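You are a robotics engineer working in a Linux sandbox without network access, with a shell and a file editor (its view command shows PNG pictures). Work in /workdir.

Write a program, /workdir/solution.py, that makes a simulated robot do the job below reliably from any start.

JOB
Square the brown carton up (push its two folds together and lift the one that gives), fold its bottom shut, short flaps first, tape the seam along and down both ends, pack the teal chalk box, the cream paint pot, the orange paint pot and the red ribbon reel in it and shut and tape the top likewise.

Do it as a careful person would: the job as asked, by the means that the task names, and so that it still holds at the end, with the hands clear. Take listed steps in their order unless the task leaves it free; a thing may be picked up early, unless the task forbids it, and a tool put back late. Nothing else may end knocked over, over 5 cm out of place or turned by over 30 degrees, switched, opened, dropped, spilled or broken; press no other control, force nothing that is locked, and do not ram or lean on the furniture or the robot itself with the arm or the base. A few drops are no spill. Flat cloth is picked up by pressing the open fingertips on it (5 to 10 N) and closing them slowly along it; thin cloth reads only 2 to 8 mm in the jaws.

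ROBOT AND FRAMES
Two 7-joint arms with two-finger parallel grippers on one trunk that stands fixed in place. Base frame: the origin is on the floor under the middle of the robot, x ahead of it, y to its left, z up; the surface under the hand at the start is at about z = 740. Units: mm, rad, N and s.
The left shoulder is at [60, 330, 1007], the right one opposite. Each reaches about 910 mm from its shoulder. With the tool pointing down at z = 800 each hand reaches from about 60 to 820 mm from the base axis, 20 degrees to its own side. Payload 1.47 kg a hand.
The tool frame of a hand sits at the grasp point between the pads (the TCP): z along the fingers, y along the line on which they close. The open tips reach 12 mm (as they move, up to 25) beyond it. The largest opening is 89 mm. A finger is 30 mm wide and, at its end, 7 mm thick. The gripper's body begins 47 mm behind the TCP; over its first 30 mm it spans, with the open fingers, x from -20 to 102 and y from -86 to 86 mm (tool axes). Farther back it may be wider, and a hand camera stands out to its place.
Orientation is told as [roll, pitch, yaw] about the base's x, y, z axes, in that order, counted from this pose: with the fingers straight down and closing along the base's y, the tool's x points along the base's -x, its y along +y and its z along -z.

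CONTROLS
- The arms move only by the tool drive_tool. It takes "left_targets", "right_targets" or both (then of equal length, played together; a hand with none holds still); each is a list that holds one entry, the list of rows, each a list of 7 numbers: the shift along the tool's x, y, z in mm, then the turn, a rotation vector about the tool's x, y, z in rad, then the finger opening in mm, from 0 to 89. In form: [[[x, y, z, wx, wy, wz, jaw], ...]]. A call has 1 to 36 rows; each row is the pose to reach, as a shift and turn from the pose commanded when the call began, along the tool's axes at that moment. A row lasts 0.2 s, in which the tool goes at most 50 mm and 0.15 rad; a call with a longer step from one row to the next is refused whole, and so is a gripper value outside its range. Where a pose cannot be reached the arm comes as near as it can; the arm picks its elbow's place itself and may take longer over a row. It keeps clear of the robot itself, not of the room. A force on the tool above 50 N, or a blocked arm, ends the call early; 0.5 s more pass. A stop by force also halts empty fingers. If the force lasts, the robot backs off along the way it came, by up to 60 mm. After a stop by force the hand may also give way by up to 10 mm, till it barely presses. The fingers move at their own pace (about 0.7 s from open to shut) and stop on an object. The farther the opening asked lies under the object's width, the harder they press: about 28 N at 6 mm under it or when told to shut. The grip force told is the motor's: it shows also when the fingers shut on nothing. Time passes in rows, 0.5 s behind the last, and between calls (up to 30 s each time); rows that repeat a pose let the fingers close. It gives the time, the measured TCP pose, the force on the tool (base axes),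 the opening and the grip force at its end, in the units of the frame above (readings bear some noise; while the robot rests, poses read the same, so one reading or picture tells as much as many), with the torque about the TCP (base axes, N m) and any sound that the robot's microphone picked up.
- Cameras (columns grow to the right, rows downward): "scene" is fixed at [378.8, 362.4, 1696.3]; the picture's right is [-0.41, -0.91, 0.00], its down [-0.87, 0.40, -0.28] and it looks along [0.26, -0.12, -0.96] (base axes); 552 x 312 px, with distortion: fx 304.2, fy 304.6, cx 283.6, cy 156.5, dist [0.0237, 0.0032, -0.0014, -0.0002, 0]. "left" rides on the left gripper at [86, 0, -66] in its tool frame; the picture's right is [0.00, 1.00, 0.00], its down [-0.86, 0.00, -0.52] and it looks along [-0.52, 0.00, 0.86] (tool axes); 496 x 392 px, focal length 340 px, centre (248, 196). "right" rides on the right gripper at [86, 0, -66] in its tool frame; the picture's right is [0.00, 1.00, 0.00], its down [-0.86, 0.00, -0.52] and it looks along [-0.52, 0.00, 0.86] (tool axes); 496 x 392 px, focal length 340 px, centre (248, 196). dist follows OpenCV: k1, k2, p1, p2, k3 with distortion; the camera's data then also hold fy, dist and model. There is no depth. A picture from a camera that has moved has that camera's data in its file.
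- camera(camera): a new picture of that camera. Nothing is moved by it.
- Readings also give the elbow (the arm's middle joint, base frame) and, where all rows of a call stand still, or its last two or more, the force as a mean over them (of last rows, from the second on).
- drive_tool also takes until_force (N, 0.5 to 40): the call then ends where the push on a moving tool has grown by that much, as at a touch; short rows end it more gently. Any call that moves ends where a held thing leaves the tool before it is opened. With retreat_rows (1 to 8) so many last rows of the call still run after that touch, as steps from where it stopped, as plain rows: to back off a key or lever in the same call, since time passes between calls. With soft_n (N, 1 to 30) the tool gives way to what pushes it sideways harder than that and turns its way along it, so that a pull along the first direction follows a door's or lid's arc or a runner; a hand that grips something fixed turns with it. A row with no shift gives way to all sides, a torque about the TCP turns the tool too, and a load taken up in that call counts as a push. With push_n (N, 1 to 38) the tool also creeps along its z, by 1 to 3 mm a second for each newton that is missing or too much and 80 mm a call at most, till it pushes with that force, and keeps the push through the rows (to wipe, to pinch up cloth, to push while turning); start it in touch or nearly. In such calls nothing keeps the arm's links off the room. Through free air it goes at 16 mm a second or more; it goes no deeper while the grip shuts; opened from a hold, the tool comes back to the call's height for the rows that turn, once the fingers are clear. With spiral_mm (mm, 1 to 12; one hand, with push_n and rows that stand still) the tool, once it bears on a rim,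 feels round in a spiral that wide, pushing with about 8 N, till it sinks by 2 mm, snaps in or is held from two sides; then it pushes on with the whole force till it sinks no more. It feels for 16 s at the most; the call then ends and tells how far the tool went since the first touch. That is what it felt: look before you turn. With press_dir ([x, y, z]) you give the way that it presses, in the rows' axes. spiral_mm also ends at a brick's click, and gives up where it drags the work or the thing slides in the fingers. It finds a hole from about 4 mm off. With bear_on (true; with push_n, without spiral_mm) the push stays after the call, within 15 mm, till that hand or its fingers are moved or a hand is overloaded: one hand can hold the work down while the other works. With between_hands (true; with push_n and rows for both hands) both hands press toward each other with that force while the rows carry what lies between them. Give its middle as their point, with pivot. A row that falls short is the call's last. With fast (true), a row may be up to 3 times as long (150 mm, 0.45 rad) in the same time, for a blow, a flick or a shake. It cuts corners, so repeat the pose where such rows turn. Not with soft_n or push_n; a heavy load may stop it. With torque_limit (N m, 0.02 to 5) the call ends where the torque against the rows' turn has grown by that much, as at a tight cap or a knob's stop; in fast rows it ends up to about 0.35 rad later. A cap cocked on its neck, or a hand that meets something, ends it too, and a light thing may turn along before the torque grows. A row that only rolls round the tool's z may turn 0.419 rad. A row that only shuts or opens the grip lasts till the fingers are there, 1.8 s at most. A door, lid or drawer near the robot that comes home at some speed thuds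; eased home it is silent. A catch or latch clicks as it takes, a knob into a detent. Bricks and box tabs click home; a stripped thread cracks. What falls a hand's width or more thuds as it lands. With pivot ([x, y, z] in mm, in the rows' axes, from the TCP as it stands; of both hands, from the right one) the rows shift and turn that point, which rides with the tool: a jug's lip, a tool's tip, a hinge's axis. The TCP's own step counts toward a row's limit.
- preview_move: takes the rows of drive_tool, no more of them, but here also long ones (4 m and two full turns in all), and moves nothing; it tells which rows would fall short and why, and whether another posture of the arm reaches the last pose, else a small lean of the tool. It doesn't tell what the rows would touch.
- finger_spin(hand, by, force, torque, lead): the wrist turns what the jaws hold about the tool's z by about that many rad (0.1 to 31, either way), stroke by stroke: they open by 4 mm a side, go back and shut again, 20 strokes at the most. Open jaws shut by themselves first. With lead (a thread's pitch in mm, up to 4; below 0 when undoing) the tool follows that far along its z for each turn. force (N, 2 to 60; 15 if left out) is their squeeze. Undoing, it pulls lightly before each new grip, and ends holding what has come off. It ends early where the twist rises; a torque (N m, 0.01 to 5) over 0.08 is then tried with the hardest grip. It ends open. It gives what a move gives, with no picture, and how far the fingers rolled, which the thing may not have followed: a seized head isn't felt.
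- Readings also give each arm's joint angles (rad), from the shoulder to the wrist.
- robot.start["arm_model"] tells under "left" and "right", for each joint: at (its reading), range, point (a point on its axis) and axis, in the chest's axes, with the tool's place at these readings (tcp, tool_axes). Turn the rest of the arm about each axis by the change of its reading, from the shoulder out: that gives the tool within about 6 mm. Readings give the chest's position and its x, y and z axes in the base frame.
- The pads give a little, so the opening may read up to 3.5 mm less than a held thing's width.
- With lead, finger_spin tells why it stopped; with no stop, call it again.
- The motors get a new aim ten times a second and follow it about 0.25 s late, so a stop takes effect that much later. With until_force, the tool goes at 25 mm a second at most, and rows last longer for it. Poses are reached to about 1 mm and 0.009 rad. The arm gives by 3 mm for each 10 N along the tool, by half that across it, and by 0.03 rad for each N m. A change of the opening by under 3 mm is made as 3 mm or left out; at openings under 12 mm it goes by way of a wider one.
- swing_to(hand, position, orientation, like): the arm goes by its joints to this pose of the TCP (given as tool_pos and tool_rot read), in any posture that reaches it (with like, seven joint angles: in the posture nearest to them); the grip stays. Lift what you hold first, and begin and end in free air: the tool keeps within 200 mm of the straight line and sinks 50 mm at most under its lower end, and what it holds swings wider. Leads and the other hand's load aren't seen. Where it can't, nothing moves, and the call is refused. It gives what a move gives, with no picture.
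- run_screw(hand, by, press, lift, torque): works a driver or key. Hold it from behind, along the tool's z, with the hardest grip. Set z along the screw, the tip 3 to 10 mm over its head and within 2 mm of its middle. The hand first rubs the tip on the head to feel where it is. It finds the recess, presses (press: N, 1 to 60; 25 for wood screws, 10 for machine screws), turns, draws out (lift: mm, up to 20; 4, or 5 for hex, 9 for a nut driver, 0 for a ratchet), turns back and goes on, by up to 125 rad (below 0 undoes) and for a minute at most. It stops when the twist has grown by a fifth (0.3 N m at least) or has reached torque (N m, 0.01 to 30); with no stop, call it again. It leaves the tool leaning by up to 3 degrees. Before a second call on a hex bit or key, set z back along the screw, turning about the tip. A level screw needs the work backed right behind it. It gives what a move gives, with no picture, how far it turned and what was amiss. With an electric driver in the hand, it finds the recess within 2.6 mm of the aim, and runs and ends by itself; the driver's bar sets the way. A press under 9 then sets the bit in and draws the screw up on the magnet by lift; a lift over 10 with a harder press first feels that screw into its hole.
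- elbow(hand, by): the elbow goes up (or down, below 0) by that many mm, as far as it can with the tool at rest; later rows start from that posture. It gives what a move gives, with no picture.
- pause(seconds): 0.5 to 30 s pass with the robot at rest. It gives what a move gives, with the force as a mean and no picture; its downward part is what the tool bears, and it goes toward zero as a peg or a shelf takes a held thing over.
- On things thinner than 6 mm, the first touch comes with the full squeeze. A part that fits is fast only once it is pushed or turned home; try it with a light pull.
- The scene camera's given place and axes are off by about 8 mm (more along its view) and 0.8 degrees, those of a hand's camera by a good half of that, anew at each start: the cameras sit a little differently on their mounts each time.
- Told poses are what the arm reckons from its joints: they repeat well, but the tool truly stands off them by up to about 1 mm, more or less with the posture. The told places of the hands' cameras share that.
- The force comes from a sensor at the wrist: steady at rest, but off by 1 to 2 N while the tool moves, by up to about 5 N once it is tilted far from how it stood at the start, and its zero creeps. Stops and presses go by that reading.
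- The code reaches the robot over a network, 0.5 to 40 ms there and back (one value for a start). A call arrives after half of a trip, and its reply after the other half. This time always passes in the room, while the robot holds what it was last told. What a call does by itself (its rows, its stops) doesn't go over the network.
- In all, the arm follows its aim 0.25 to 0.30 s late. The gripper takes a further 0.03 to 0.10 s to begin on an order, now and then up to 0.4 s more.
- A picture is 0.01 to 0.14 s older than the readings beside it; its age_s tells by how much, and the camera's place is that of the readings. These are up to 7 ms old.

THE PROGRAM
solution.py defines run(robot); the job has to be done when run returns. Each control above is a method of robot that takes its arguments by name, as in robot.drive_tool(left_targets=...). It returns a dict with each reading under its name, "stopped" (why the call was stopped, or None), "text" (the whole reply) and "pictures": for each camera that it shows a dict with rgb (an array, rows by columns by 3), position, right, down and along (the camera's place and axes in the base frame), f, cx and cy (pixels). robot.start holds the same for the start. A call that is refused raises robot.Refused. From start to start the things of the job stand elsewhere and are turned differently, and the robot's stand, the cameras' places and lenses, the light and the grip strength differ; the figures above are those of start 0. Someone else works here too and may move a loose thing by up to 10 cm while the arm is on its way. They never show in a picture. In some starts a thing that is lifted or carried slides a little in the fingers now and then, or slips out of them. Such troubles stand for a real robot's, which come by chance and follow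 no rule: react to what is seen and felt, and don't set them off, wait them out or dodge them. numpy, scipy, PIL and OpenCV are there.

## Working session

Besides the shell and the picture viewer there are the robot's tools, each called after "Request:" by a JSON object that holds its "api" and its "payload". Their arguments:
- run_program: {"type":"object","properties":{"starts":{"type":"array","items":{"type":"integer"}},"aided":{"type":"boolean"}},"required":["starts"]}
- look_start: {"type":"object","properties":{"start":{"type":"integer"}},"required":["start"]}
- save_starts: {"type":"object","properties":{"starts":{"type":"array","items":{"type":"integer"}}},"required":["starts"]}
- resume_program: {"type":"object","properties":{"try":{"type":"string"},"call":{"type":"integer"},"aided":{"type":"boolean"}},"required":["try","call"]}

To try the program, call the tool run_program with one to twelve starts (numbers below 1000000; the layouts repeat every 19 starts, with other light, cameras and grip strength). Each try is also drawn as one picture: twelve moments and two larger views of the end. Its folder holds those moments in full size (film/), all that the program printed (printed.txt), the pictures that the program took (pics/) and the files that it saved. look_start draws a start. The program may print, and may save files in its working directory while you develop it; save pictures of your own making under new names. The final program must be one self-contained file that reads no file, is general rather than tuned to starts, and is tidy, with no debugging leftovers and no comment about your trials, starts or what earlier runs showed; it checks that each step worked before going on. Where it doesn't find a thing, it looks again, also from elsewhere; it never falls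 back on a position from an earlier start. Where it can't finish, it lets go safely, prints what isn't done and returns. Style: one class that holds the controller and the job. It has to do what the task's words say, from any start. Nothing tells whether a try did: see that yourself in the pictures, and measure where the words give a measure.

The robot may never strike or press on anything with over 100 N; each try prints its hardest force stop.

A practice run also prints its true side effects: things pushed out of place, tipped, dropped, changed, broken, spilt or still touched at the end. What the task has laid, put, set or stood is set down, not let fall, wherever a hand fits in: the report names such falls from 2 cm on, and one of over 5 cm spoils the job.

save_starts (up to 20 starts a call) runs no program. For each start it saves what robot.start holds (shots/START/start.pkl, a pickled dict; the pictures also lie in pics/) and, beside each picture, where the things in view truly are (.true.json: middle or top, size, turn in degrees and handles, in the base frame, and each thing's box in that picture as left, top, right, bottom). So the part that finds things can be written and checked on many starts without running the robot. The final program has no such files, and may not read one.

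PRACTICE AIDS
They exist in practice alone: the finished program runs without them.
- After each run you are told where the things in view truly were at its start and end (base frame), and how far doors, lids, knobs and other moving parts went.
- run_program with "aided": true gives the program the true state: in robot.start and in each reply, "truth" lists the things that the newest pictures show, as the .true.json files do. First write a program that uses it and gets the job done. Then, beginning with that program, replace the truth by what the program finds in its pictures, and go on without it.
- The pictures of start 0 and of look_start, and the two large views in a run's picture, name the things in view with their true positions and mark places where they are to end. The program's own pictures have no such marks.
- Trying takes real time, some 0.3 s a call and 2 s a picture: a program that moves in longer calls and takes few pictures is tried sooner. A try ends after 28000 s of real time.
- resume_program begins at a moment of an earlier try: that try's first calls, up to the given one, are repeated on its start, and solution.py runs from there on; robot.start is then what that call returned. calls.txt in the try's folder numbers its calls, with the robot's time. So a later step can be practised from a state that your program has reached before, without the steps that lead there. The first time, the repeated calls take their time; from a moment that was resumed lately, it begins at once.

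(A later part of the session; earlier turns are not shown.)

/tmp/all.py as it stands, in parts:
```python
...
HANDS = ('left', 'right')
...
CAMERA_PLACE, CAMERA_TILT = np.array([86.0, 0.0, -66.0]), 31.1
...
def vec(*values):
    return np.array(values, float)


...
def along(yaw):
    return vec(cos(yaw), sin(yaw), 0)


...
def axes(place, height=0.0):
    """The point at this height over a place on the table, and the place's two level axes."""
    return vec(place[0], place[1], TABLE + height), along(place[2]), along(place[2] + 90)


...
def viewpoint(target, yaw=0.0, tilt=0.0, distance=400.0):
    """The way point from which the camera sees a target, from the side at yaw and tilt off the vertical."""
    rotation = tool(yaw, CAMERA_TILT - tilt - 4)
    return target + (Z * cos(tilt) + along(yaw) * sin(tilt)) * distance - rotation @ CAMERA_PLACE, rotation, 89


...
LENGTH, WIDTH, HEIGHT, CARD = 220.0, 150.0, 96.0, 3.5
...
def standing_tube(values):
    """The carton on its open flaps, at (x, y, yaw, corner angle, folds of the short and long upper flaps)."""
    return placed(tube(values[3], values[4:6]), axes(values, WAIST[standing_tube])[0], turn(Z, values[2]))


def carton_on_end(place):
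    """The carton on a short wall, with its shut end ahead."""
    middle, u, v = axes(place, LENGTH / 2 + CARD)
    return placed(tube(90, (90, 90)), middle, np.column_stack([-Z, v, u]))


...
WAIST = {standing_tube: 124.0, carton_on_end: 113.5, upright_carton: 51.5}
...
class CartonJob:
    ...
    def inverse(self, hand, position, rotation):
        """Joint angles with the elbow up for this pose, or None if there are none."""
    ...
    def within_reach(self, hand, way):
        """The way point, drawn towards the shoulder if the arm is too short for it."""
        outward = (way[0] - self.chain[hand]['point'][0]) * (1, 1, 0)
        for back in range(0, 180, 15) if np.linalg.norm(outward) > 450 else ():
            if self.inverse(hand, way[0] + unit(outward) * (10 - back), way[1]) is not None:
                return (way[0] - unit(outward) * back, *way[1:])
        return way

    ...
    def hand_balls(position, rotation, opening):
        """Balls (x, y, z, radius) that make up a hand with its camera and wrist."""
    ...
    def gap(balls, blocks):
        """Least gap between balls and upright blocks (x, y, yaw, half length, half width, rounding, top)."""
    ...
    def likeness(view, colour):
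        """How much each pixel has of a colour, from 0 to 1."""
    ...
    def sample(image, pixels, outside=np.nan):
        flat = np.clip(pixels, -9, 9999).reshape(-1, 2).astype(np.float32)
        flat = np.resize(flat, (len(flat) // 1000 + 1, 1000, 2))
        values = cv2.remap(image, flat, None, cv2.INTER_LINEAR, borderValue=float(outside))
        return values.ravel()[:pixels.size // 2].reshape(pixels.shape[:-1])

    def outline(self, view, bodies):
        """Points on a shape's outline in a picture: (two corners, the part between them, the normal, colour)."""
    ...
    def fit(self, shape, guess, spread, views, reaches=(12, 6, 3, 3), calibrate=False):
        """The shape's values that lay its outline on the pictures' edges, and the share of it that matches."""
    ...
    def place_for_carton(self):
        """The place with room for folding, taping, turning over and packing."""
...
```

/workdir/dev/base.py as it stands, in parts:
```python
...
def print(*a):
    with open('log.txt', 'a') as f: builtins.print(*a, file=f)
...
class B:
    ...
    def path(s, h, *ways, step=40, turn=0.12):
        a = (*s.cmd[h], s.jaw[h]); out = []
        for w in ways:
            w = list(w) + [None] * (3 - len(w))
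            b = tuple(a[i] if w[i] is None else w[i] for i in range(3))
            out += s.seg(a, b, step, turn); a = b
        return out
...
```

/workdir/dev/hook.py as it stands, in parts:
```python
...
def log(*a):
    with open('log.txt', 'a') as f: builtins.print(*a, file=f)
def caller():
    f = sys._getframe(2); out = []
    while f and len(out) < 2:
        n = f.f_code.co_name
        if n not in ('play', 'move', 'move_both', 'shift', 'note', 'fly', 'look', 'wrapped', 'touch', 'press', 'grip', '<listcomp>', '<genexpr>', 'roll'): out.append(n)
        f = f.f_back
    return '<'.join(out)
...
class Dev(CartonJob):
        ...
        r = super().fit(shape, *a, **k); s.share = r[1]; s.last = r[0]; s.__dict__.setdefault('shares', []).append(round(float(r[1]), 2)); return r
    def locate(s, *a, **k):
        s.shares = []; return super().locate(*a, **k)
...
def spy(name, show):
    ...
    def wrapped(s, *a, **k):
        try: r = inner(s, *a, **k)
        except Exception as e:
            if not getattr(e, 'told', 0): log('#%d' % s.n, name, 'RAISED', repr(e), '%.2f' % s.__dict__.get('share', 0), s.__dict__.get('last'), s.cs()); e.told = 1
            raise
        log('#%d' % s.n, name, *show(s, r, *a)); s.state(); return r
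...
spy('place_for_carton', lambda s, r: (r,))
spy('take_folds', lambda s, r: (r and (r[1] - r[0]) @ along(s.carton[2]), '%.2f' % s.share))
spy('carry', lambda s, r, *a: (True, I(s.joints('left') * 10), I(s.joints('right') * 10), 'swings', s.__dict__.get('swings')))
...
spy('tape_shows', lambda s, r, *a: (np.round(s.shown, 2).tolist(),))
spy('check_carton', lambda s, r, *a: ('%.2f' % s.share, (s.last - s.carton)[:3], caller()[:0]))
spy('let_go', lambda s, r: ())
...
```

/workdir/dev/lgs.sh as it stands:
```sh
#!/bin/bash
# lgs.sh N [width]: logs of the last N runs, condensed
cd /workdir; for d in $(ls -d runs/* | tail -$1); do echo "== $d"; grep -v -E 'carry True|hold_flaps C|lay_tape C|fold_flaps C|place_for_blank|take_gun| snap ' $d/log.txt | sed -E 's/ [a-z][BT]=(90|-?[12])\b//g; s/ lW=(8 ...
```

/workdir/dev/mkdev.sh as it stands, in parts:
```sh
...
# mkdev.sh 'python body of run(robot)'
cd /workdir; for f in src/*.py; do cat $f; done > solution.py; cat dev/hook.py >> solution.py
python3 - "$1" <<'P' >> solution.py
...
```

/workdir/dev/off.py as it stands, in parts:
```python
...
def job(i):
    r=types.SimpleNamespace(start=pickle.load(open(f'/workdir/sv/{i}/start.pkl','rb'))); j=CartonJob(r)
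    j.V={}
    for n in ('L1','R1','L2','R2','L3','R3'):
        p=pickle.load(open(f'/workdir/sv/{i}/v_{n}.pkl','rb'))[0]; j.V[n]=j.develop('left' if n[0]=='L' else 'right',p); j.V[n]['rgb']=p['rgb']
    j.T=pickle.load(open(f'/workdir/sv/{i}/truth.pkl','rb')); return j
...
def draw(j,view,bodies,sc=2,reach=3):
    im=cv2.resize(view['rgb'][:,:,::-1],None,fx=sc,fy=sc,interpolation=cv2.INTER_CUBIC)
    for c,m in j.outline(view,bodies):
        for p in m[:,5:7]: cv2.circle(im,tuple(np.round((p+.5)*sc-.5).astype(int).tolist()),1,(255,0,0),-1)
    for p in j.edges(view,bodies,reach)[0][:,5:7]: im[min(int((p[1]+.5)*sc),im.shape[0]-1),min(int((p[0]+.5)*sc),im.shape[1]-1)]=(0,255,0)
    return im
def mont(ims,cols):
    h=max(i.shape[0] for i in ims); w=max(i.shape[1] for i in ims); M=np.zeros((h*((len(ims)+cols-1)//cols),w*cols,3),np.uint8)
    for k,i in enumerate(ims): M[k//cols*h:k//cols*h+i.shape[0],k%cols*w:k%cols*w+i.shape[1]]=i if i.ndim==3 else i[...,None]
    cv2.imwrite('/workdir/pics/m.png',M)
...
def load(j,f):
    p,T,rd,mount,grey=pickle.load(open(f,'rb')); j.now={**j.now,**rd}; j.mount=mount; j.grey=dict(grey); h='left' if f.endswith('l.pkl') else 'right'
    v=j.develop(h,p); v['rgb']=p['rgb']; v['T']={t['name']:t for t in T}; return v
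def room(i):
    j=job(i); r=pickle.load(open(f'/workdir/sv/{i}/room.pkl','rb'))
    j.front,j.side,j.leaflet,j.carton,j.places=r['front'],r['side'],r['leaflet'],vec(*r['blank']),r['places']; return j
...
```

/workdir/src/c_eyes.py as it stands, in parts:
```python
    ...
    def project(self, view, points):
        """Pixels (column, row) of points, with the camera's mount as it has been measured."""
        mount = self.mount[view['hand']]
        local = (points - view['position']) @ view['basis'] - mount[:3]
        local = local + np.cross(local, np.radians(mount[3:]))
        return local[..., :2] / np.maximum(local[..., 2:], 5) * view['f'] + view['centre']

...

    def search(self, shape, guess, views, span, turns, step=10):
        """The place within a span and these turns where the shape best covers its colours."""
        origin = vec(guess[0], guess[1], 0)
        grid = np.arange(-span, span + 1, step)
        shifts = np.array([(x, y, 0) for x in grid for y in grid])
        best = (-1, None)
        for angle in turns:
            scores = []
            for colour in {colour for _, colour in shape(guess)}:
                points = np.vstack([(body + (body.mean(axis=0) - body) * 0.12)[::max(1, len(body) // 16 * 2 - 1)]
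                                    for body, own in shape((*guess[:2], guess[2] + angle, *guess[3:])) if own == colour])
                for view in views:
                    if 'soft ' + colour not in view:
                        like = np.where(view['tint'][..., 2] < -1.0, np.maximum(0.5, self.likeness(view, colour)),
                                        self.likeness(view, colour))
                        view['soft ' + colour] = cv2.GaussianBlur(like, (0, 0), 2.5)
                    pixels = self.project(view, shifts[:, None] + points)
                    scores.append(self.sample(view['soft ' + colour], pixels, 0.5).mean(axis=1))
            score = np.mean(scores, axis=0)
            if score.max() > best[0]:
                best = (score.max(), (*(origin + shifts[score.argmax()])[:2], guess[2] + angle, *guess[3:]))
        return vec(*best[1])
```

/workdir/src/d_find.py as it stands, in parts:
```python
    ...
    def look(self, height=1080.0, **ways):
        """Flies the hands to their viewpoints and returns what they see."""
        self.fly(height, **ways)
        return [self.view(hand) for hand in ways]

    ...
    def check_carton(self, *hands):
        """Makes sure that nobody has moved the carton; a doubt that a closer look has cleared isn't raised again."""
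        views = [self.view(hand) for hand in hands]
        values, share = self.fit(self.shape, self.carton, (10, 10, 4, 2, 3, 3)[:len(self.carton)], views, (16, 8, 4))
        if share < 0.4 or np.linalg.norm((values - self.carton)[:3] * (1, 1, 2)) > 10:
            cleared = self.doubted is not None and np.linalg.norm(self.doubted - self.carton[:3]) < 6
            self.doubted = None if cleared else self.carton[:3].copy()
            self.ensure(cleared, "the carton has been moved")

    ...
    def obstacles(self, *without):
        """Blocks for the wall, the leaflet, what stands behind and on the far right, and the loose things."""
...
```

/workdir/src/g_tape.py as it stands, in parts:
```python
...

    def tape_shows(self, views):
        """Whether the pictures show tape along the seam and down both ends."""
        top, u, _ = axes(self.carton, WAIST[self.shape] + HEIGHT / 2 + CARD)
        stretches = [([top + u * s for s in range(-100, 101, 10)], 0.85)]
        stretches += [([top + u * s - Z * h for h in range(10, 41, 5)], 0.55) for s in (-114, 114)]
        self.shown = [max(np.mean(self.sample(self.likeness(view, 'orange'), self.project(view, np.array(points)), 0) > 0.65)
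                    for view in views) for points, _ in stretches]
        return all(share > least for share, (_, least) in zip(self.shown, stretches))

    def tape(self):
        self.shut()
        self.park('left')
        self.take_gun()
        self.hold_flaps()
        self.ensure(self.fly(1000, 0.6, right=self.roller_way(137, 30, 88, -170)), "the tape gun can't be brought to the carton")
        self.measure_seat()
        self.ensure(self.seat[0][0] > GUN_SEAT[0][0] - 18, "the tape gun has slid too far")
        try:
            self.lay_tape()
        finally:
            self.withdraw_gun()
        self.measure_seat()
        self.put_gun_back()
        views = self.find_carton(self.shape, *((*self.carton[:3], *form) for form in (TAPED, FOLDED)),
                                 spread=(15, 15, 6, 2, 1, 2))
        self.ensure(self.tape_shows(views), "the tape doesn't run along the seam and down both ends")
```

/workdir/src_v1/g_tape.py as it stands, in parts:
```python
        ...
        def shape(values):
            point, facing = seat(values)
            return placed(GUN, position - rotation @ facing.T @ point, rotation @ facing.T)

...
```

```bash
cd /workdir; dev/lgs.sh 2 170
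```

```text
== runs/066_start15
#31 find cream paint pot [454.1 465. -1. ] cre[-3 -4 0]
#31 survey [ 530.5 101. -109.3 2. ] 285.0 528.0 (759.0, 108.0, 0) tea[-3 -3 1] cre[-3 -4 0] ora[-3 -1 0] red[-2 -1 0] gun[ 0 -2 1]
#34 check_carton 0.97 [-1.3 0.1 -0.2] 
#49 fc lying_tube [524.8 77.5 -92.2 2. ] [0.95] C[529 154 742] y-93 t0 lW=2
#52 check_carton 0.80 [-0.3 -0.8 -0.4] 
#60 take_folds 373.24091911396255 0.80
#79 fc lying_tube [521.3 11.3 -92.6 82.1] [0.3, 0.92] lW=83
#79 square_up OK
#79 square_up OK
#79 place_for_carton [515. 45. -14.]
#82 check_carton 0.63 [-0.2 0.7 0.3] 
#93 fc st [514.3 44.5 -90.1 89.2 0. 0.7] [0.85] C[437 46 864] y-90
#93 stand_up OK
#96 check_carton 0.60 [ 0.6 0.3 -0.2] 
#108 fc st [515.3 44.5 -40.8 90. 1.1 0.7] [0.74] C[464 -13 864] y-41
#111 check_carton 0.62 [-0.5 0.8 0.2] 
#122 fc st [514.5 44.6 -13.9 89.2 0.6 0.6] [0.73] C[495 -29 864] y-14
#126 check_carton 0.66 [ 1.5 -1.5 -0.1] 
#147 fc st [515.9 45.6 -12.2 90.6 86. 43.4] [0.61, 0.36, 0.61, 0.36] C[500 -31 864] y-12 bB=41 fB=45 lB=86 rB=86
#147 shut OK
#147 shut OK
#162 check_carton 0.59 [ 2. -3. -0.7] 
#171 measure_seat [-61.1 -17. 0.9] 47.9 1.00 true 47.7 [-59.1 -17.6 1.6]
#207 measure_seat [-61.2 -17. 0.2] 48.6 1.00 true 48.2 [-59.9 -17.5 1.3]
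#213 put_gun_back (([ 598, -234, 769]), 5.0, 0)
#216 fc st [516.9 41.7 -12.2 89.8 90. 89. ] [0.71, 0.62] C[501 -32 864] y-11
#216 tape_shows [1.0, 1.0, 1.0]
#216 tape OK
#220 check_carton 0.44 [-0.6 1.5 4.3] 
#232 fc carton_on_end [514.1 43.2 -13.8] [0.82] C[496 -30 853] y76
#235 check_carton 0.60 [-3.3 -7.6 -2.8] 
#247 fc up [514.9 44.1 -13.9 90. 0.8 2.1] [0.75] C[496 -30 790] y166
#247 turn_over OK
#256 pick teal chalk box 50.0 [ 2 -1 -3 28 2 5 -15]
#258 check_carton 0.83 [ 1.4 -0.6 -0. ] 
#262 put_in teal chalk box (([515, 44, 759]), 126.0, 0) C[496 -30 790] y166
#268 pick cream paint pot 46.1 [ 0 2 -2 23 -4 9 -8]
#271 check_carton 0.88 [ 1.3 -0.5 -0.1] 
#275 put_in cream paint pot (([440, 62, 774]), 139.0, 0) C[496 -30 790] y166
#281 pick orange paint pot 46.1 [ 1 6 -3 17 1 12 -4]
#284 check_carton 0.88 [ 1.3 -1. 0.2] 
#288 put_in orange paint pot (([591, 25, 774]), -76.0, 0) C[496 -30 790] y166
#297 pick red ribbon reel 53.6 [ 0 9 -1 11 1 12 23]
#300 check_carton 0.84 [ 1.4 -1.3 0.1] 
#304 put_in red ribbon reel (([515, 44, 787]), 33.0, 0) C[496 -30 790] y166
#307 fc up [514.7 43.3 -13.7 89.9 0.9 1.7] [0.75] C[496 -30 790] y166
#307 pack OK
#312 check_carton 0.68 [ 1.3 -1.4 -0.3] 
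#332 fc up [513.9 43.9 -13.7 91.4 85.6 42.9] [0.71, 0.41] C[496 -31 790] y166 bT=40 fT=43 lT=86 rT=86
#332 shut OK
#332 shut OK
#345 check_carton 0.51 [ 1.7 -2.6 -0.6] 
#356 measure_seat [-57.4 -17. -2. ] 45.4 1.00 true 45.4 [-56.1 -17.2 -1.4]
#393 measure_seat [-58.4 -17. -2.4] 44.9 1.00 true 45.2 [-56.5 -17. -1.9]
#399 put_gun_back (([ 599, -236, 769]), 5.0, 0)
#402 fc up [516.5 42.1 -14.1 90.1 90. 93.2] [0.72, 0.53] C[498 -31 790] y166
#402 tape_shows [1.0, 1.0, 1.0]
#402 tape OK
#404 let_go
== runs/066_start16
#25 survey [485.4 74.2 -89.9 2. ] 287.0 526.0 (734.0, 106.0, 0) tea[-2 -1 1] cre[ 0 -1 0] ora[ 0 -1 0] red[1 0 0] gun[ 1 -1 0]
#30 check_carton 0.89 [-0.2 -0.2 -0.1] 
#38 take_folds 372.00991911184525 0.89
#55 fc lying_tube [483.8 12.4 -90.5 81.8] [0.26, 0.83, 0.83, 0.04, 0.02] lW=83
#55 square_up OK
#55 square_up OK
#55 place_for_carton [485. 60. -14.]
#58 check_carton 0.64 [-0.5 0.8 0.4] 
#70 fc st [485.6 60.1 -90.6 89.5 0.3 0.9] [0.79] C[408 60 864] y-90
#70 stand_up OK
#73 check_carton 0.55 [ 0.4 0.7 -0.6] 
#84 fc st [485.4 59. -39.7 91. 1.2 1.4] [0.77] C[435 1 864] y-39
#87 check_carton 0.67 [-0.9 2.4 -0.1] 
#98 fc st [484.4 59.3 -14.8 89.6 0.8 1. ] [0.81] C[465 -15 864] y-14
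#102 check_carton 0.68 [ 2.3 -0.9 0.4] 
#123 fc st [484.5 57.9 -14.9 89.8 86. 45.1] [0.61, 0.34, 0.61, 0.34] C[466 -17 864] y-14 bB=42 fB=45 lB=87 rB=86
#123 shut OK
#123 shut OK
#135 check_carton 0.63 [ 2.6 -1.9 0.4] 
#144 measure_seat [-57.9 -17. -1.9] 45.2 1.00 true 44.5 [-54.5 -17.7 -2.5]
#184 measure_seat [-57.9 -17. -2.8] 45.1 1.00 true 44.7 [-55.1 -17.8 -2.7]
#190 put_gun_back (([ 520, -248, 769]), 10.0, 0)
#194 fc st [484.4 57.9 -14.4 89.4 90. 90.9] [0.66, 0.58, 0.66, 0.58] C[466 -16 864] y-13
#194 tape_shows [1.0, 1.0, 1.0]
#194 tape OK
#199 check_carton RAISED Unfinished('the carton has been moved') 0.43 [484.2 59. -7. 90.1 90. 92.8] C[466 -16 864] y-13
#201 let_go
#204 fc st [484.4 57.8 -14.5 89.6 90. 92.3] [0.67, 0.4, 0.39, 0.54, 0.66, 0.67, 0.06, 0.39, 0.54, 0.66] C[466 -16 864] y-13
#207 check_carton 0.41 [-0.3 1.4 7.2] 
#218 fc carton_on_end [484.4 58.2 -14.9] [0.7, 0.7] C[466 -15 853] y76
#221 check_carton RAISED Unfinished('the carton has been moved') 0.59 [478.1 40.7 -20. ] C[466 -15 853] y76
#223 let_go
#226 fc carton_on_end [484.1 58.3 -15.1] [0.68, 0.68] C[466 -15 853] y76
#229 check_carton 0.47 [-1.9 -0.9 0.1] 
#242 fc up [485.6 60.2 -14.6 90.4 1.1 2.8] [0.66, 0.66] C[467 -14 790] y166
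#242 turn_over OK
#251 find teal chalk box [532.4 395.1 154.3] tea[ 0 -1 -1]
#259 pick teal chalk box 50.0 [-2 2 1 23 1 5 -7]
#261 check_carton 0.75 [0.8 0.1 0.2] 
#265 put_in teal chalk box (([486, 59, 759]), -54.0, 0) C[467 -14 790] y166
#271 pick cream paint pot 46.3 [-3 0 1 25 -1 10 -1]
#274 check_carton 0.87 [-0.9 0.8 -0. ] 
#278 put_in cream paint pot (([408, 80, 774]), 171.0, 0) C[467 -14 790] y166
#284 pick orange paint pot 46.1 [ -1 7 0 15 -4 10 -12]
#287 check_carton 0.88 [0.6 0.2 0.2] 
#291 put_in orange paint pot (([562, 41, 774]), -148.0, 0) C[467 -14 790] y166
#302 find red ribbon reel [643.2 344.5 0. ] red[-1 -1 0]
#308 pick red ribbon reel 53.2 [ 2 6 -3 18 2 7 2]
#310 check_carton 0.80 [0.7 0.2 0.2] 
#314 put_in red ribbon reel (([486, 60, 787]), -75.0, 0) C[467 -14 790] y166
#317 fc up [485.6 60.1 -14.2 90.1 1. 2.8] [0.7, 0.7] C[467 -14 790] y166
#317 pack OK
#321 check_carton 0.68 [ 1.9 -1.6 -0.4] 
#345 fc up [485.7 60.2 -14.5 89.5 86. 47.7] [0.65, 0.36, 0.65, 0.36] C[467 -14 790] y166 bT=41 fT=44 lT=86 rT=86
#345 shut OK
#345 shut OK
#357 check_carton 0.61 [ 2.9 -0.1 0.4] 
#364 measure_seat [-57.7 -17. -2.1] 45.4 0.99 true 44.3 [-55.1 -17.3 -2.2]
#402 measure_seat [-58.3 -17. -2.2] 45.0 1.00 true 44.7 [-55.9 -17.6 -2.3]
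#408 put_gun_back (([ 521, -250, 769]), 10.0, 0)
#411 fc up [488.2 59.4 -14.9 89.8 90. 93.1] [0.59, 0.44, 0.59, 0.44] C[469 -15 790] y166
#411 tape_shows [1.0, 1.0, 1.0]
#411 tape OK
#413 let_go
```

```bash
cd /workdir; cat src/*.py > keep/v066.py; ls runs/066_start16 | head -80 | tr '\n' ' '; ls runs/066_start16/film
```

```text
calls.txt film film.png log.txt pics printed.txt s_025.pkl s_030.pkl s_038.pkl s_055.pkl s_058.pkl s_067.pkl s_070.pkl s_073.pkl s_081.pkl s_084.pkl s_087.pkl s_095.pkl s_098.pkl s_102.pkl s_114.pkl s_123.pkl s_133.pkl s_135.pkl s_142.pkl s_144.pkl s_179.pkl s_184.pkl s_190.pkl s_194.pkl s_201.pkl s_204.pkl s_207.pkl s_215.pkl s_218.pkl s_223.pkl s_226.pkl s_229.pkl s_239.pkl s_242.pkl s_251.pkl s_259.pkl s_261.pkl s_265.pkl s_271.pkl s_274.pkl s_278.pkl s_284.pkl s_287.pkl s_291.pkl s_302.pkl s_308.pkl s_310.pkl s_314.pkl s_317.pkl s_321.pkl s_333.pkl s_345.pkl s_355.pkl s_357.pkl s_362.pkl s_364.pkl s_396.pkl s_402.pkl s_408.pkl s_411.pkl s_413.pkl solution.py v_003r.pkl v_007l.pkl v_010l.pkl v_012l.pkl v_014l.pkl v_016l.pkl v_019r.pkl v_021r.pkl v_023r.pkl v_025r.pkl v_029l.pkl v_030r.pkl 00_0s.png
01_43s.png
02_86s.png
03_128s.png
04_183s.png
05_257s.png
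06_321s.png
07_445s.png
08_611s.png
09_761s.png
10_893s.png
11_999s.png
```

View /workdir/runs/066_start16/film.png

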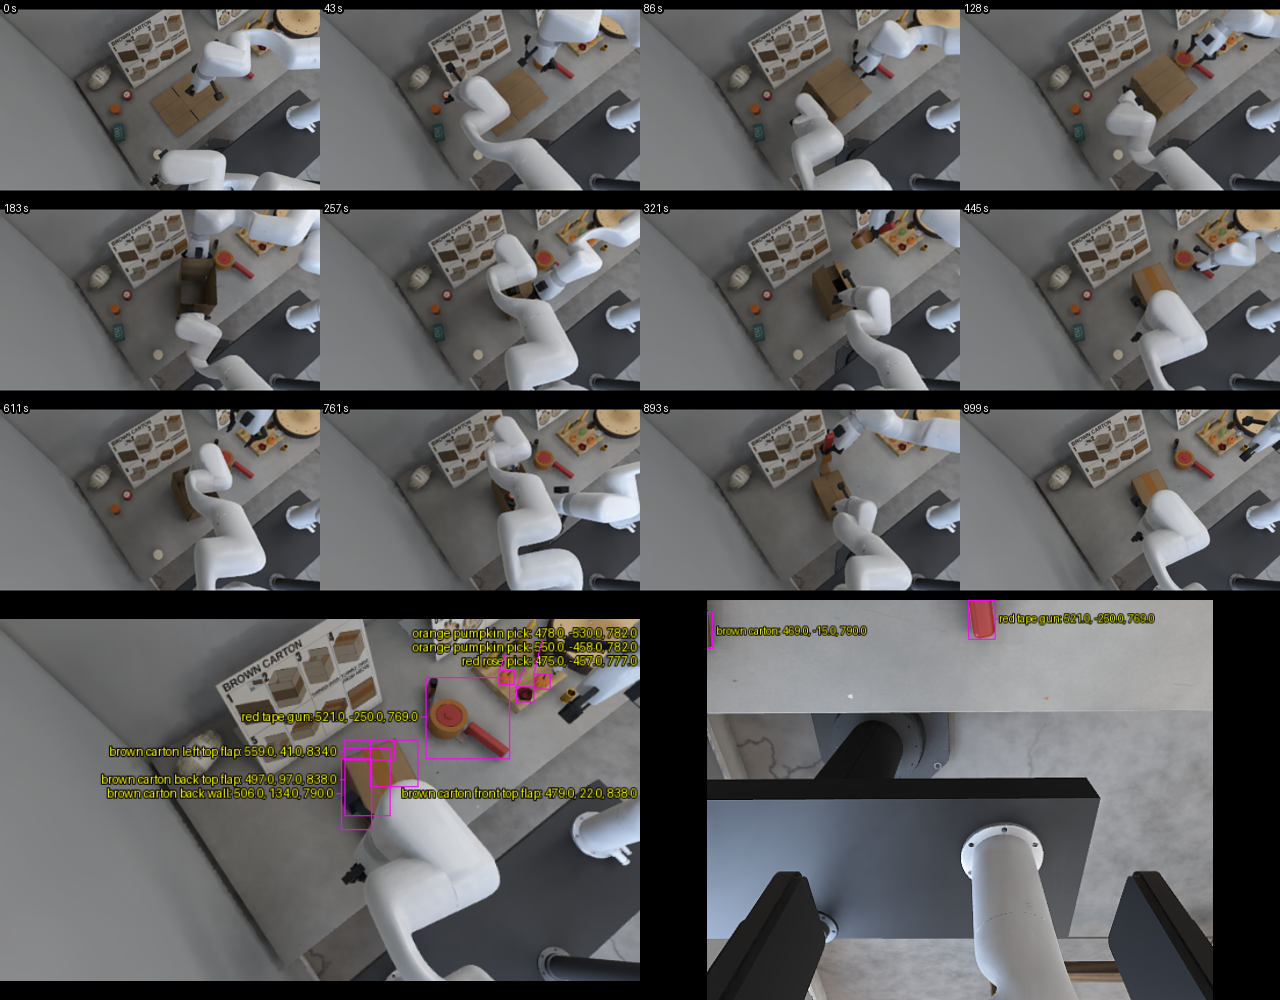

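```bash
cd /workdir; cat > dev/t18.py <<'E'
from off import *
j=job(16); ims=[]
for f,b in (('v_198l',standing_tube((484.4,57.9,-14.4,89.4,90,90.9))),('v_199r',standing_tube((484.4,57.9,-14.4,89.4,90,90.9))),('v_220l',carton_on_end((484.4,58.2,-14.9))),('v_221r',carton_on_end((484.4,58.2,-14.9))),('v_193l',None),('v_194r',None),('v_410l',None),('v_411r',None)):
    v=load(j,f'/workdir/runs/066_start16/{f}.pkl'); ims.append(draw(j,v,b,1,4) if b else v['rgb'][:,:,::-1])
mont(ims,4)
E
cd dev; python3 t18.py
```

```text
(no output)
```

View /workdir/pics/m.png

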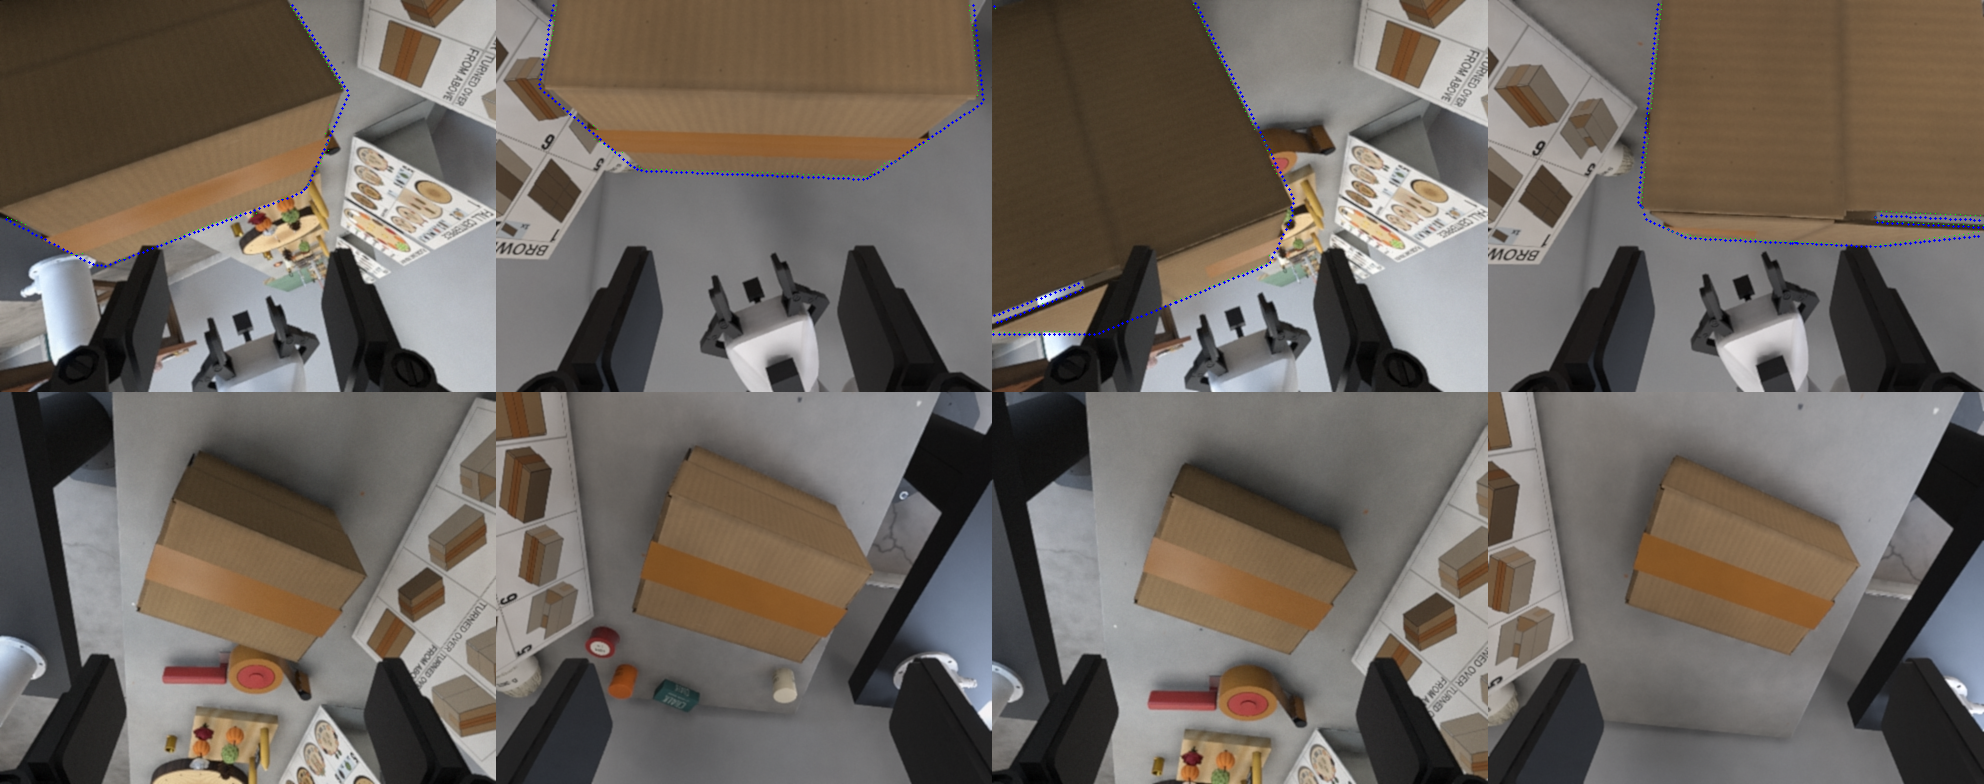

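```bash
cd /workdir; cat > dev/t19.py <<'E'
from off import *
import os
def contra(j,shape,values,views):
    bad=[]
    for v in views:
        card=np.maximum(j.likeness(v,'card'),0); anyc=np.maximum(card,j.likeness(v,'orange'))
        for _,m in j.outline(v,shape(values)):
            st=np.arange(8,21,3)[:,None]
            out=j.sample(card,m[:,None,5:7]+m[:,None,3:5]*st); inn=j.sample(anyc,m[:,None,5:7]-m[:,None,3:5]*st)
            light=j.sample(v['tint'][...,2].copy(),m[:,None,5:7]-m[:,None,3:5]*st)
            ok=~np.isnan(out+light).any(axis=1)
            bad.append(((out.min(axis=1)>0.7)|((inn.max(axis=1)<0.35)&(light.min(axis=1)>-1)))[ok])
    bad=np.concatenate(bad); return bad.sum()/(len(bad)+20),len(bad)
for run in sys.argv[1:]:
    j=job(int(run.split('start')[1])%19)
    for l in open(f'/workdir/runs/{run}/log.txt'):
        if not(l.startswith('#') and 'check_carton' in l and 'RAISED' not in l): continue
        n=int(l[1:].split()[0]); d=pickle.load(open(f'/workdir/runs/{run}/s_{n:03d}.pkl','rb'))
        fs=[f for k in (n-1,n) for f in glob.glob(f'/workdir/runs/{run}/v_{k:03d}?.pkl')]
        V=[load(j,f) for f in fs]; sh=globals()[d['shape']]; c=vec(*d['carton'])
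        res=[]
        for dist in (15,30,80):
            r=[contra(j,sh,c+np.r_[along(c[2]+a)[:2]*dist,np.zeros(len(c)-2)],V)[0] for a in range(0,360,45)]
            res.append('%d: %.2f %.2f'%(dist,min(r),np.median(r)))
        r=[contra(j,sh,c+np.r_[0,0,a,np.zeros(len(c)-3)],V)[0] for a in (-10,10)]
        print(run[-2:],n,d['shape'][:8],''.join(f[-5] for f in fs),'%.2f n=%d |'%contra(j,sh,c,V),' | '.join(res),'| yaw %.2f'%min(r))
E
cd dev; python3 t19.py 066_start15 066_start16
```

```text
15 34 lying_tu lr 0.00 n=244 | 15: 0.01 0.03 | 30: 0.40 0.46 | 80: 0.48 0.79 | yaw 0.13
15 52 lying_tu lr 0.00 n=345 | 15: 0.06 0.12 | 30: 0.36 0.75 | 80: 0.44 0.74 | yaw 0.44
15 82 lying_tu lr 0.09 n=446 | 15: 0.18 0.25 | 30: 0.33 0.39 | 80: 0.54 0.64 | yaw 0.18
15 96 standing lr 0.00 n=308 | 15: 0.02 0.19 | 30: 0.35 0.48 | 80: 0.51 0.72 | yaw 0.10
15 111 standing lr 0.01 n=343 | 15: 0.04 0.17 | 30: 0.20 0.51 | 80: 0.47 0.60 | yaw 0.02
15 126 standing lr 0.01 n=353 | 15: 0.02 0.21 | 30: 0.26 0.34 | 80: 0.46 0.65 | yaw 0.11
15 162 standing l 0.00 n=319 | 15: 0.05 0.12 | 30: 0.25 0.78 | 80: 0.35 0.72 | yaw 0.11
15 220 standing lr 0.00 n=266 | 15: 0.03 0.08 | 30: 0.10 0.24 | 80: 0.43 0.53 | yaw 0.01
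15 235 carton_o lr 0.05 n=277 | 15: 0.03 0.14 | 30: 0.20 0.42 | 80: 0.47 0.60 | yaw 0.04
15 258 upright_ r 0.05 n=173 | 15: 0.05 0.06 | 30: 0.09 0.29 | 80: 0.51 0.58 | yaw 0.06
15 271 upright_ r 0.00 n=174 | 15: 0.00 0.01 | 30: 0.02 0.26 | 80: 0.43 0.62 | yaw 0.02
15 284 upright_ r 0.00 n=169 | 15: 0.00 0.02 | 30: 0.02 0.26 | 80: 0.44 0.59 | yaw 0.01
15 300 upright_ r 0.02 n=171 | 15: 0.01 0.03 | 30: 0.05 0.25 | 80: 0.50 0.61 | yaw 0.03
15 312 upright_ lr 0.01 n=222 | 15: 0.03 0.25 | 30: 0.35 0.48 | 80: 0.46 0.63 | yaw 0.16
15 345 upright_ l 0.01 n=250 | 15: 0.03 0.10 | 30: 0.18 0.84 | 80: 0.22 0.73 | yaw 0.14
16 30 lying_tu lr 0.00 n=346 | 15: 0.07 0.10 | 30: 0.36 0.76 | 80: 0.45 0.78 | yaw 0.44
16 58 lying_tu lr 0.08 n=438 | 15: 0.16 0.23 | 30: 0.31 0.39 | 80: 0.50 0.62 | yaw 0.17
16 73 standing lr 0.00 n=286 | 15: 0.00 0.18 | 30: 0.34 0.47 | 80: 0.58 0.74 | yaw 0.12
16 87 standing lr 0.01 n=302 | 15: 0.03 0.17 | 30: 0.23 0.51 | 80: 0.47 0.62 | yaw 0.01
16 102 standing lr 0.01 n=408 | 15: 0.04 0.14 | 30: 0.22 0.39 | 80: 0.44 0.68 | yaw 0.11
16 135 standing l 0.00 n=318 | 15: 0.05 0.09 | 30: 0.23 0.77 | 80: 0.33 0.72 | yaw 0.09
16 207 standing lr 0.02 n=223 | 15: 0.01 0.08 | 30: 0.07 0.24 | 80: 0.47 0.52 | yaw 0.02
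16 229 carton_o lr 0.05 n=272 | 15: 0.03 0.20 | 30: 0.15 0.42 | 80: 0.49 0.62 | yaw 0.10
16 261 upright_ r 0.06 n=161 | 15: 0.05 0.06 | 30: 0.07 0.30 | 80: 0.55 0.60 | yaw 0.06
16 274 upright_ r 0.00 n=164 | 15: 0.00 0.01 | 30: 0.01 0.27 | 80: 0.44 0.64 | yaw 0.01
16 287 upright_ r 0.00 n=164 | 15: 0.00 0.01 | 30: 0.01 0.27 | 80: 0.43 0.59 | yaw 0.01
16 310 upright_ r 0.02 n=161 | 15: 0.01 0.02 | 30: 0.02 0.27 | 80: 0.49 0.61 | yaw 0.03
16 321 upright_ lr 0.00 n=330 | 15: 0.07 0.19 | 30: 0.28 0.56 | 80: 0.35 0.65 | yaw 0.14
16 357 upright_ l 0.01 n=260 | 15: 0.03 0.08 | 30: 0.18 0.82 | 80: 0.20 0.76 | yaw 0.11
```

```bash
cd /workdir; cat > dev/t20.py <<'E'
from off import *
for run in sys.argv[1:]:
    j=job(int(run.split('start')[1])%19)
    for l in open(f'/workdir/runs/{run}/log.txt'):
        if not(l.startswith('#') and 'check_carton' in l and 'RAISED' not in l): continue
        n=int(l[1:].split()[0]); d=pickle.load(open(f'/workdir/runs/{run}/s_{n:03d}.pkl','rb'))
        fs=[f for k in (n-1,n) for f in glob.glob(f'/workdir/runs/{run}/v_{k:03d}?.pkl')]
        V=[load(j,f) for f in fs]; sh=globals()[d['shape']]; c=vec(*d['carton'])
        def narrow(c):
            x,s=j.fit(sh,c,(2,2,1,1,2,2)[:len(c)],V,(5,4)); return s
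        res=[]
        for dist in (12,25,60):
            r=[narrow(c+np.r_[along(c[2]+a)[:2]*dist,np.zeros(len(c)-2)]) for a in range(0,360,90)]
            res.append('%d: %.2f %.2f'%(dist,max(r),np.median(r)))
        r=[narrow(c+np.r_[0,0,a,np.zeros(len(c)-3)]) for a in (-10,10)]
        print(run[-2:],n,d['shape'][:8],''.join(f[-5] for f in fs),'%.2f |'%narrow(c),' | '.join(res),'| yaw %.2f'%max(r))
E
cd dev; (python3 t20.py 066_start15 > /tmp/a & python3 t20.py 066_start16 >/tmp/b; wait; cat /tmp/a /tmp/b)
```

```text
15 34 lying_tu lr 0.97 | 12: 0.49 0.43 | 25: 0.46 0.35 | 60: 0.31 0.20 | yaw 0.29
15 52 lying_tu lr 0.80 | 12: 0.44 0.38 | 25: 0.43 0.35 | 60: 0.34 0.20 | yaw 0.10
15 82 lying_tu lr 0.63 | 12: 0.54 0.36 | 25: 0.32 0.20 | 60: 0.23 0.13 | yaw 0.21
15 96 standing lr 0.59 | 12: 0.61 0.38 | 25: 0.17 0.11 | 60: 0.13 0.08 | yaw 0.12
15 111 standing lr 0.61 | 12: 0.56 0.41 | 25: 0.27 0.13 | 60: 0.26 0.12 | yaw 0.58
15 126 standing lr 0.66 | 12: 0.42 0.30 | 25: 0.39 0.23 | 60: 0.30 0.20 | yaw 0.10
15 162 standing l 0.59 | 12: 0.66 0.38 | 25: 0.64 0.30 | 60: 0.63 0.16 | yaw 0.18
15 220 standing lr 0.40 | 12: 0.43 0.34 | 25: 0.24 0.18 | 60: 0.14 0.11 | yaw 0.53
15 235 carton_o lr 0.60 | 12: 0.55 0.39 | 25: 0.42 0.24 | 60: 0.14 0.11 | yaw 0.37
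15 258 upright_ r 0.83 | 12: 0.80 0.73 | 25: 0.33 0.30 | 60: 0.32 0.26 | yaw 0.38
15 271 upright_ r 0.86 | 12: 0.88 0.84 | 25: 0.42 0.33 | 60: 0.37 0.32 | yaw 0.38
15 284 upright_ r 0.87 | 12: 0.88 0.83 | 25: 0.35 0.33 | 60: 0.37 0.30 | yaw 0.41
15 300 upright_ r 0.86 | 12: 0.84 0.79 | 25: 0.35 0.32 | 60: 0.35 0.29 | yaw 0.40
15 312 upright_ lr 0.68 | 12: 0.43 0.32 | 25: 0.41 0.26 | 60: 0.33 0.22 | yaw 0.10
15 345 upright_ l 0.60 | 12: 0.46 0.27 | 25: 0.41 0.22 | 60: 0.38 0.19 | yaw 0.14
16 30 lying_tu lr 0.90 | 12: 0.46 0.43 | 25: 0.42 0.39 | 60: 0.37 0.19 | yaw 0.11
16 58 lying_tu lr 0.64 | 12: 0.54 0.41 | 25: 0.29 0.19 | 60: 0.17 0.14 | yaw 0.25
16 73 standing lr 0.56 | 12: 0.57 0.36 | 25: 0.18 0.13 | 60: 0.13 0.06 | yaw 0.15
16 87 standing lr 0.67 | 12: 0.52 0.26 | 25: 0.27 0.13 | 60: 0.23 0.10 | yaw 0.55
16 102 standing lr 0.65 | 12: 0.42 0.32 | 25: 0.37 0.26 | 60: 0.33 0.18 | yaw 0.10
16 135 standing l 0.59 | 12: 0.61 0.23 | 25: 0.55 0.19 | 60: 0.41 0.17 | yaw 0.47
16 207 standing lr 0.42 | 12: 0.50 0.38 | 25: 0.27 0.21 | 60: 0.12 0.09 | yaw 0.45
16 229 carton_o lr 0.46 | 12: 0.39 0.26 | 25: 0.40 0.23 | 60: 0.12 0.08 | yaw 0.23
16 261 upright_ r 0.73 | 12: 0.71 0.57 | 25: 0.31 0.27 | 60: 0.26 0.25 | yaw 0.32
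16 274 upright_ r 0.87 | 12: 0.83 0.69 | 25: 0.43 0.32 | 60: 0.38 0.31 | yaw 0.32
16 287 upright_ r 0.84 | 12: 0.83 0.68 | 25: 0.42 0.29 | 60: 0.36 0.29 | yaw 0.36
16 310 upright_ r 0.80 | 12: 0.80 0.71 | 25: 0.36 0.30 | 60: 0.31 0.30 | yaw 0.35
16 321 upright_ lr 0.70 | 12: 0.41 0.28 | 25: 0.37 0.27 | 60: 0.29 0.23 | yaw 0.08
16 357 upright_ l 0.60 | 12: 0.44 0.24 | 25: 0.40 0.20 | 60: 0.39 0.18 | yaw 0.16
```

```bash
cd /workdir; python3 - <<'E'
def sub(f,a,b):
    p='src/'+f; s=open(p).read(); assert s.count(a)==1,(f,a,s.count(a)); open(p,'w').write(s.replace(a,b))
sub('c_eyes.py','''    def search(self, shape''','''    def belied(self, bodies, views):
        """The share of the carton's outline with card just outside it or with none just inside."""
        middle, wrong = np.vstack([points for points, _ in bodies]).mean(axis=0), []
        for view in views:
            card = self.likeness(view, 'card')
            steps = np.arange(6, 13, 1.5)[:, None] * view['f'] / np.linalg.norm(middle - view['position'])
            for _, marks in self.outline(view, bodies):
                outer, inner = (marks[:, None, 5:7] + marks[:, None, 3:5] * steps * side for side in (1, -1))
                beyond, light = self.sample(card, outer), self.sample(view['tint'][..., 2].copy(), inner)
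                within = self.sample(np.maximum(card, self.likeness(view, 'orange')), inner)
                bad = (beyond > 0.7).all(axis=1) | ((within < 0.35) & (light > -1)).all(axis=1)
                wrong += bad[~np.isnan(beyond + light).any(axis=1)].tolist()
        return sum(wrong) / (len(wrong) + 20)

    def search(self, shape''')
sub('d_find.py','''        views = [self.view(hand) for hand in hands]
        values, share = self.fit(self.shape, self.carton, (10, 10, 4, 2, 3, 3)[:len(self.carton)], views, (16, 8, 4))
        if share < 0.4 or np.linalg.norm((values - self.carton)[:3] * (1, 1, 2)) > 10:
''','''        if self.belied(self.shape(self.carton), [self.view(hand) for hand in hands]) > 0.12:
''')
s=open('src/g_tape.py').read()
i=s.index('    def tape_shows'); k=s.index('    def tape(self)')
s=s[:i]+'''    def tape_shows(self, views):
        """Whether these pictures show tape along the seam, and new ones show it down both ends."""
        top, u, _ = axes(self.carton, WAIST[self.shape] + HEIGHT / 2 + CARD)

        def covered(view, points):
            return np.mean(self.sample(self.likeness(view, 'orange'), self.project(view, np.array(points)), 0) > 0.6)

        walls = [[top + u * side * (LENGTH / 2 + CARD) - Z * h for h in range(12, 45, 4)] for side in (-1, 1)]
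        ends = self.look(1100, **{hand: self.within_reach(hand, viewpoint(wall[0], self.carton[2] + yaw, 45, 300))
                                  for hand, wall, yaw in zip(HANDS, walls, (132, -48))})
        self.shown = [max(covered(view, [top + u * s for s in range(-100, 101, 10)]) for view in views + ends)]
        self.shown += [covered(view, wall) for view, wall in zip(ends, walls)]
        return min(self.shown) > 0.75

'''+s[k:]
open('src/g_tape.py','w').write(s)
s=open('dev/hook.py').read()
s=s.replace("('%.2f' % s.share, (s.last - s.carton)[:3], caller()[:0])","('%.2f' % s.bel,)")
s=s.replace("    def locate(s,","    def belied(s, *a):\n        s.bel = super().belied(*a); return s.bel\n    def locate(s,")
s=s.replace("'%.2f' % s.__dict__.get('share', 0), s.__dict__.get('last'),","'%.2f %.2f' % (s.__dict__.get('share', 0), s.__dict__.get('bel', 0)),")
s=s.replace("(r and (r[1] - r[0]) @ along(s.carton[2]), '%.2f' % s.share)","(r and round((r[1] - r[0]) @ along(s.carton[2])),)")
open('dev/hook.py','w').write(s)
s=open('dev/t19.py').read()
i=s.index('def contra'); k=s.index('for run in')
open('dev/t19.py','w').write(s[:i]+'def contra(j,shape,values,views): return j.belied(shape(values),views),0\n'+s[k:])
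E
cd dev; python3 t19.py 066_start16 | sed 's/ n=0//'
python3 - <<'E'
import sys; sys.path.insert(0,'/workdir/dev')
from off import *
for i in (0,1,6,7,11,13,18):
    j=room(i); st=j.place_for_carton(); o=[]
    for sh in (standing_tube,upright_carton):
        top,u,_=axes(st,WAIST[sh]+HEIGHT/2+CARD)
        for h,side,yaw in (('left',-1,132),('right',1,-48)):
            w0=viewpoint(top+u*side*113.5-Z*12,st[2]+yaw,45,300); w=j.within_reach(h,w0); q=j.inverse(h,*w[:2])
            cam=w[0]+w[1]@CAMERA_PLACE
            o.append('%s back%d s%d room%d q7 %.1f'%(h[0],np.linalg.norm(w[0]-w0[0]),(cam-top)@u,j.gap(j.hand_balls(*w),j.obstacles()+[(*st,116,81,0,top[2])]),q[6] if q is not None else 99))
    print(i,st,' | '.join(o))
E
```

```text
16 30 lying_tu lr 0.00 | 15: 0.36 0.63 | 30: 0.38 0.76 | 80: 0.47 0.82 | yaw 0.59
16 58 lying_tu lr 0.02 | 15: 0.23 0.29 | 30: 0.40 0.59 | 80: 0.65 0.69 | yaw 0.26
16 73 standing lr 0.01 | 15: 0.24 0.35 | 30: 0.63 0.67 | 80: 0.72 0.80 | yaw 0.57
16 87 standing lr 0.02 | 15: 0.21 0.33 | 30: 0.41 0.54 | 80: 0.58 0.72 | yaw 0.04
16 102 standing lr 0.01 | 15: 0.12 0.30 | 30: 0.26 0.52 | 80: 0.47 0.70 | yaw 0.33
16 135 standing l 0.00 | 15: 0.18 0.49 | 30: 0.24 0.81 | 80: 0.34 0.73 | yaw 0.23
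16 207 standing lr 0.03 | 15: 0.06 0.21 | 30: 0.21 0.36 | 80: 0.56 0.66 | yaw 0.05
16 229 carton_o lr 0.10 | 15: 0.09 0.22 | 30: 0.29 0.49 | 80: 0.50 0.67 | yaw 0.31
16 261 upright_ r 0.07 | 15: 0.18 0.38 | 30: 0.56 0.60 | 80: 0.59 0.66 | yaw 0.20
16 274 upright_ r 0.00 | 15: 0.12 0.31 | 30: 0.48 0.61 | 80: 0.48 0.68 | yaw 0.12
16 287 upright_ r 0.01 | 15: 0.05 0.29 | 30: 0.50 0.57 | 80: 0.54 0.63 | yaw 0.12
16 310 upright_ r 0.02 | 15: 0.12 0.34 | 30: 0.54 0.57 | 80: 0.56 0.67 | yaw 0.14
16 321 upright_ lr 0.01 | 15: 0.19 0.50 | 30: 0.34 0.65 | 80: 0.41 0.70 | yaw 0.42
16 357 upright_ l 0.02 | 15: 0.12 0.40 | 30: 0.18 0.86 | 80: 0.20 0.77 | yaw 0.29
0 [511.  45. -14.] l back0 s-255 room158 q7 2.4 | r back44 s219 room161 q7 1.4 | l back0 s-255 room158 q7 2.3 | r back15 s243 room158 q7 1.4
1 [440.  90. -14.] l back0 s-255 room151 q7 2.3 | r back0 s255 room123 q7 1.5 | l back0 s-255 room151 q7 2.3 | r back0 s255 room83 q7 1.4
6 [497.  90. -14.] l back0 s-255 room158 q7 2.2 | r back44 s221 room162 q7 1.5 | l back0 s-255 room158 q7 2.2 | r back15 s243 room129 q7 1.4
7 [547.  75. -10.] l back0 s-255 room158 q7 2.4 | r back104 s168 room154 q7 1.4 | l back0 s-255 room158 q7 2.3 | r back75 s193 room157 q7 1.3
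11 [546.  75. -10.] l back0 s-255 room158 q7 2.4 | r back104 s168 room154 q7 1.3 | l back0 s-255 room158 q7 2.3 | r back74 s193 room157 q7 1.3
13 [440.  60. -14.] l back0 s-255 room158 q7 2.5 | r back0 s255 room106 q7 1.4 | l back0 s-255 room158 q7 2.4 | r back0 s255 room66 q7 1.4
18 [440. 120. -10.] l back0 s-255 room158 q7 2.3 | r back14 s244 room158 q7 1.5 | l back0 s-255 room158 q7 2.3 | r back0 s255 room118 q7 1.4
```

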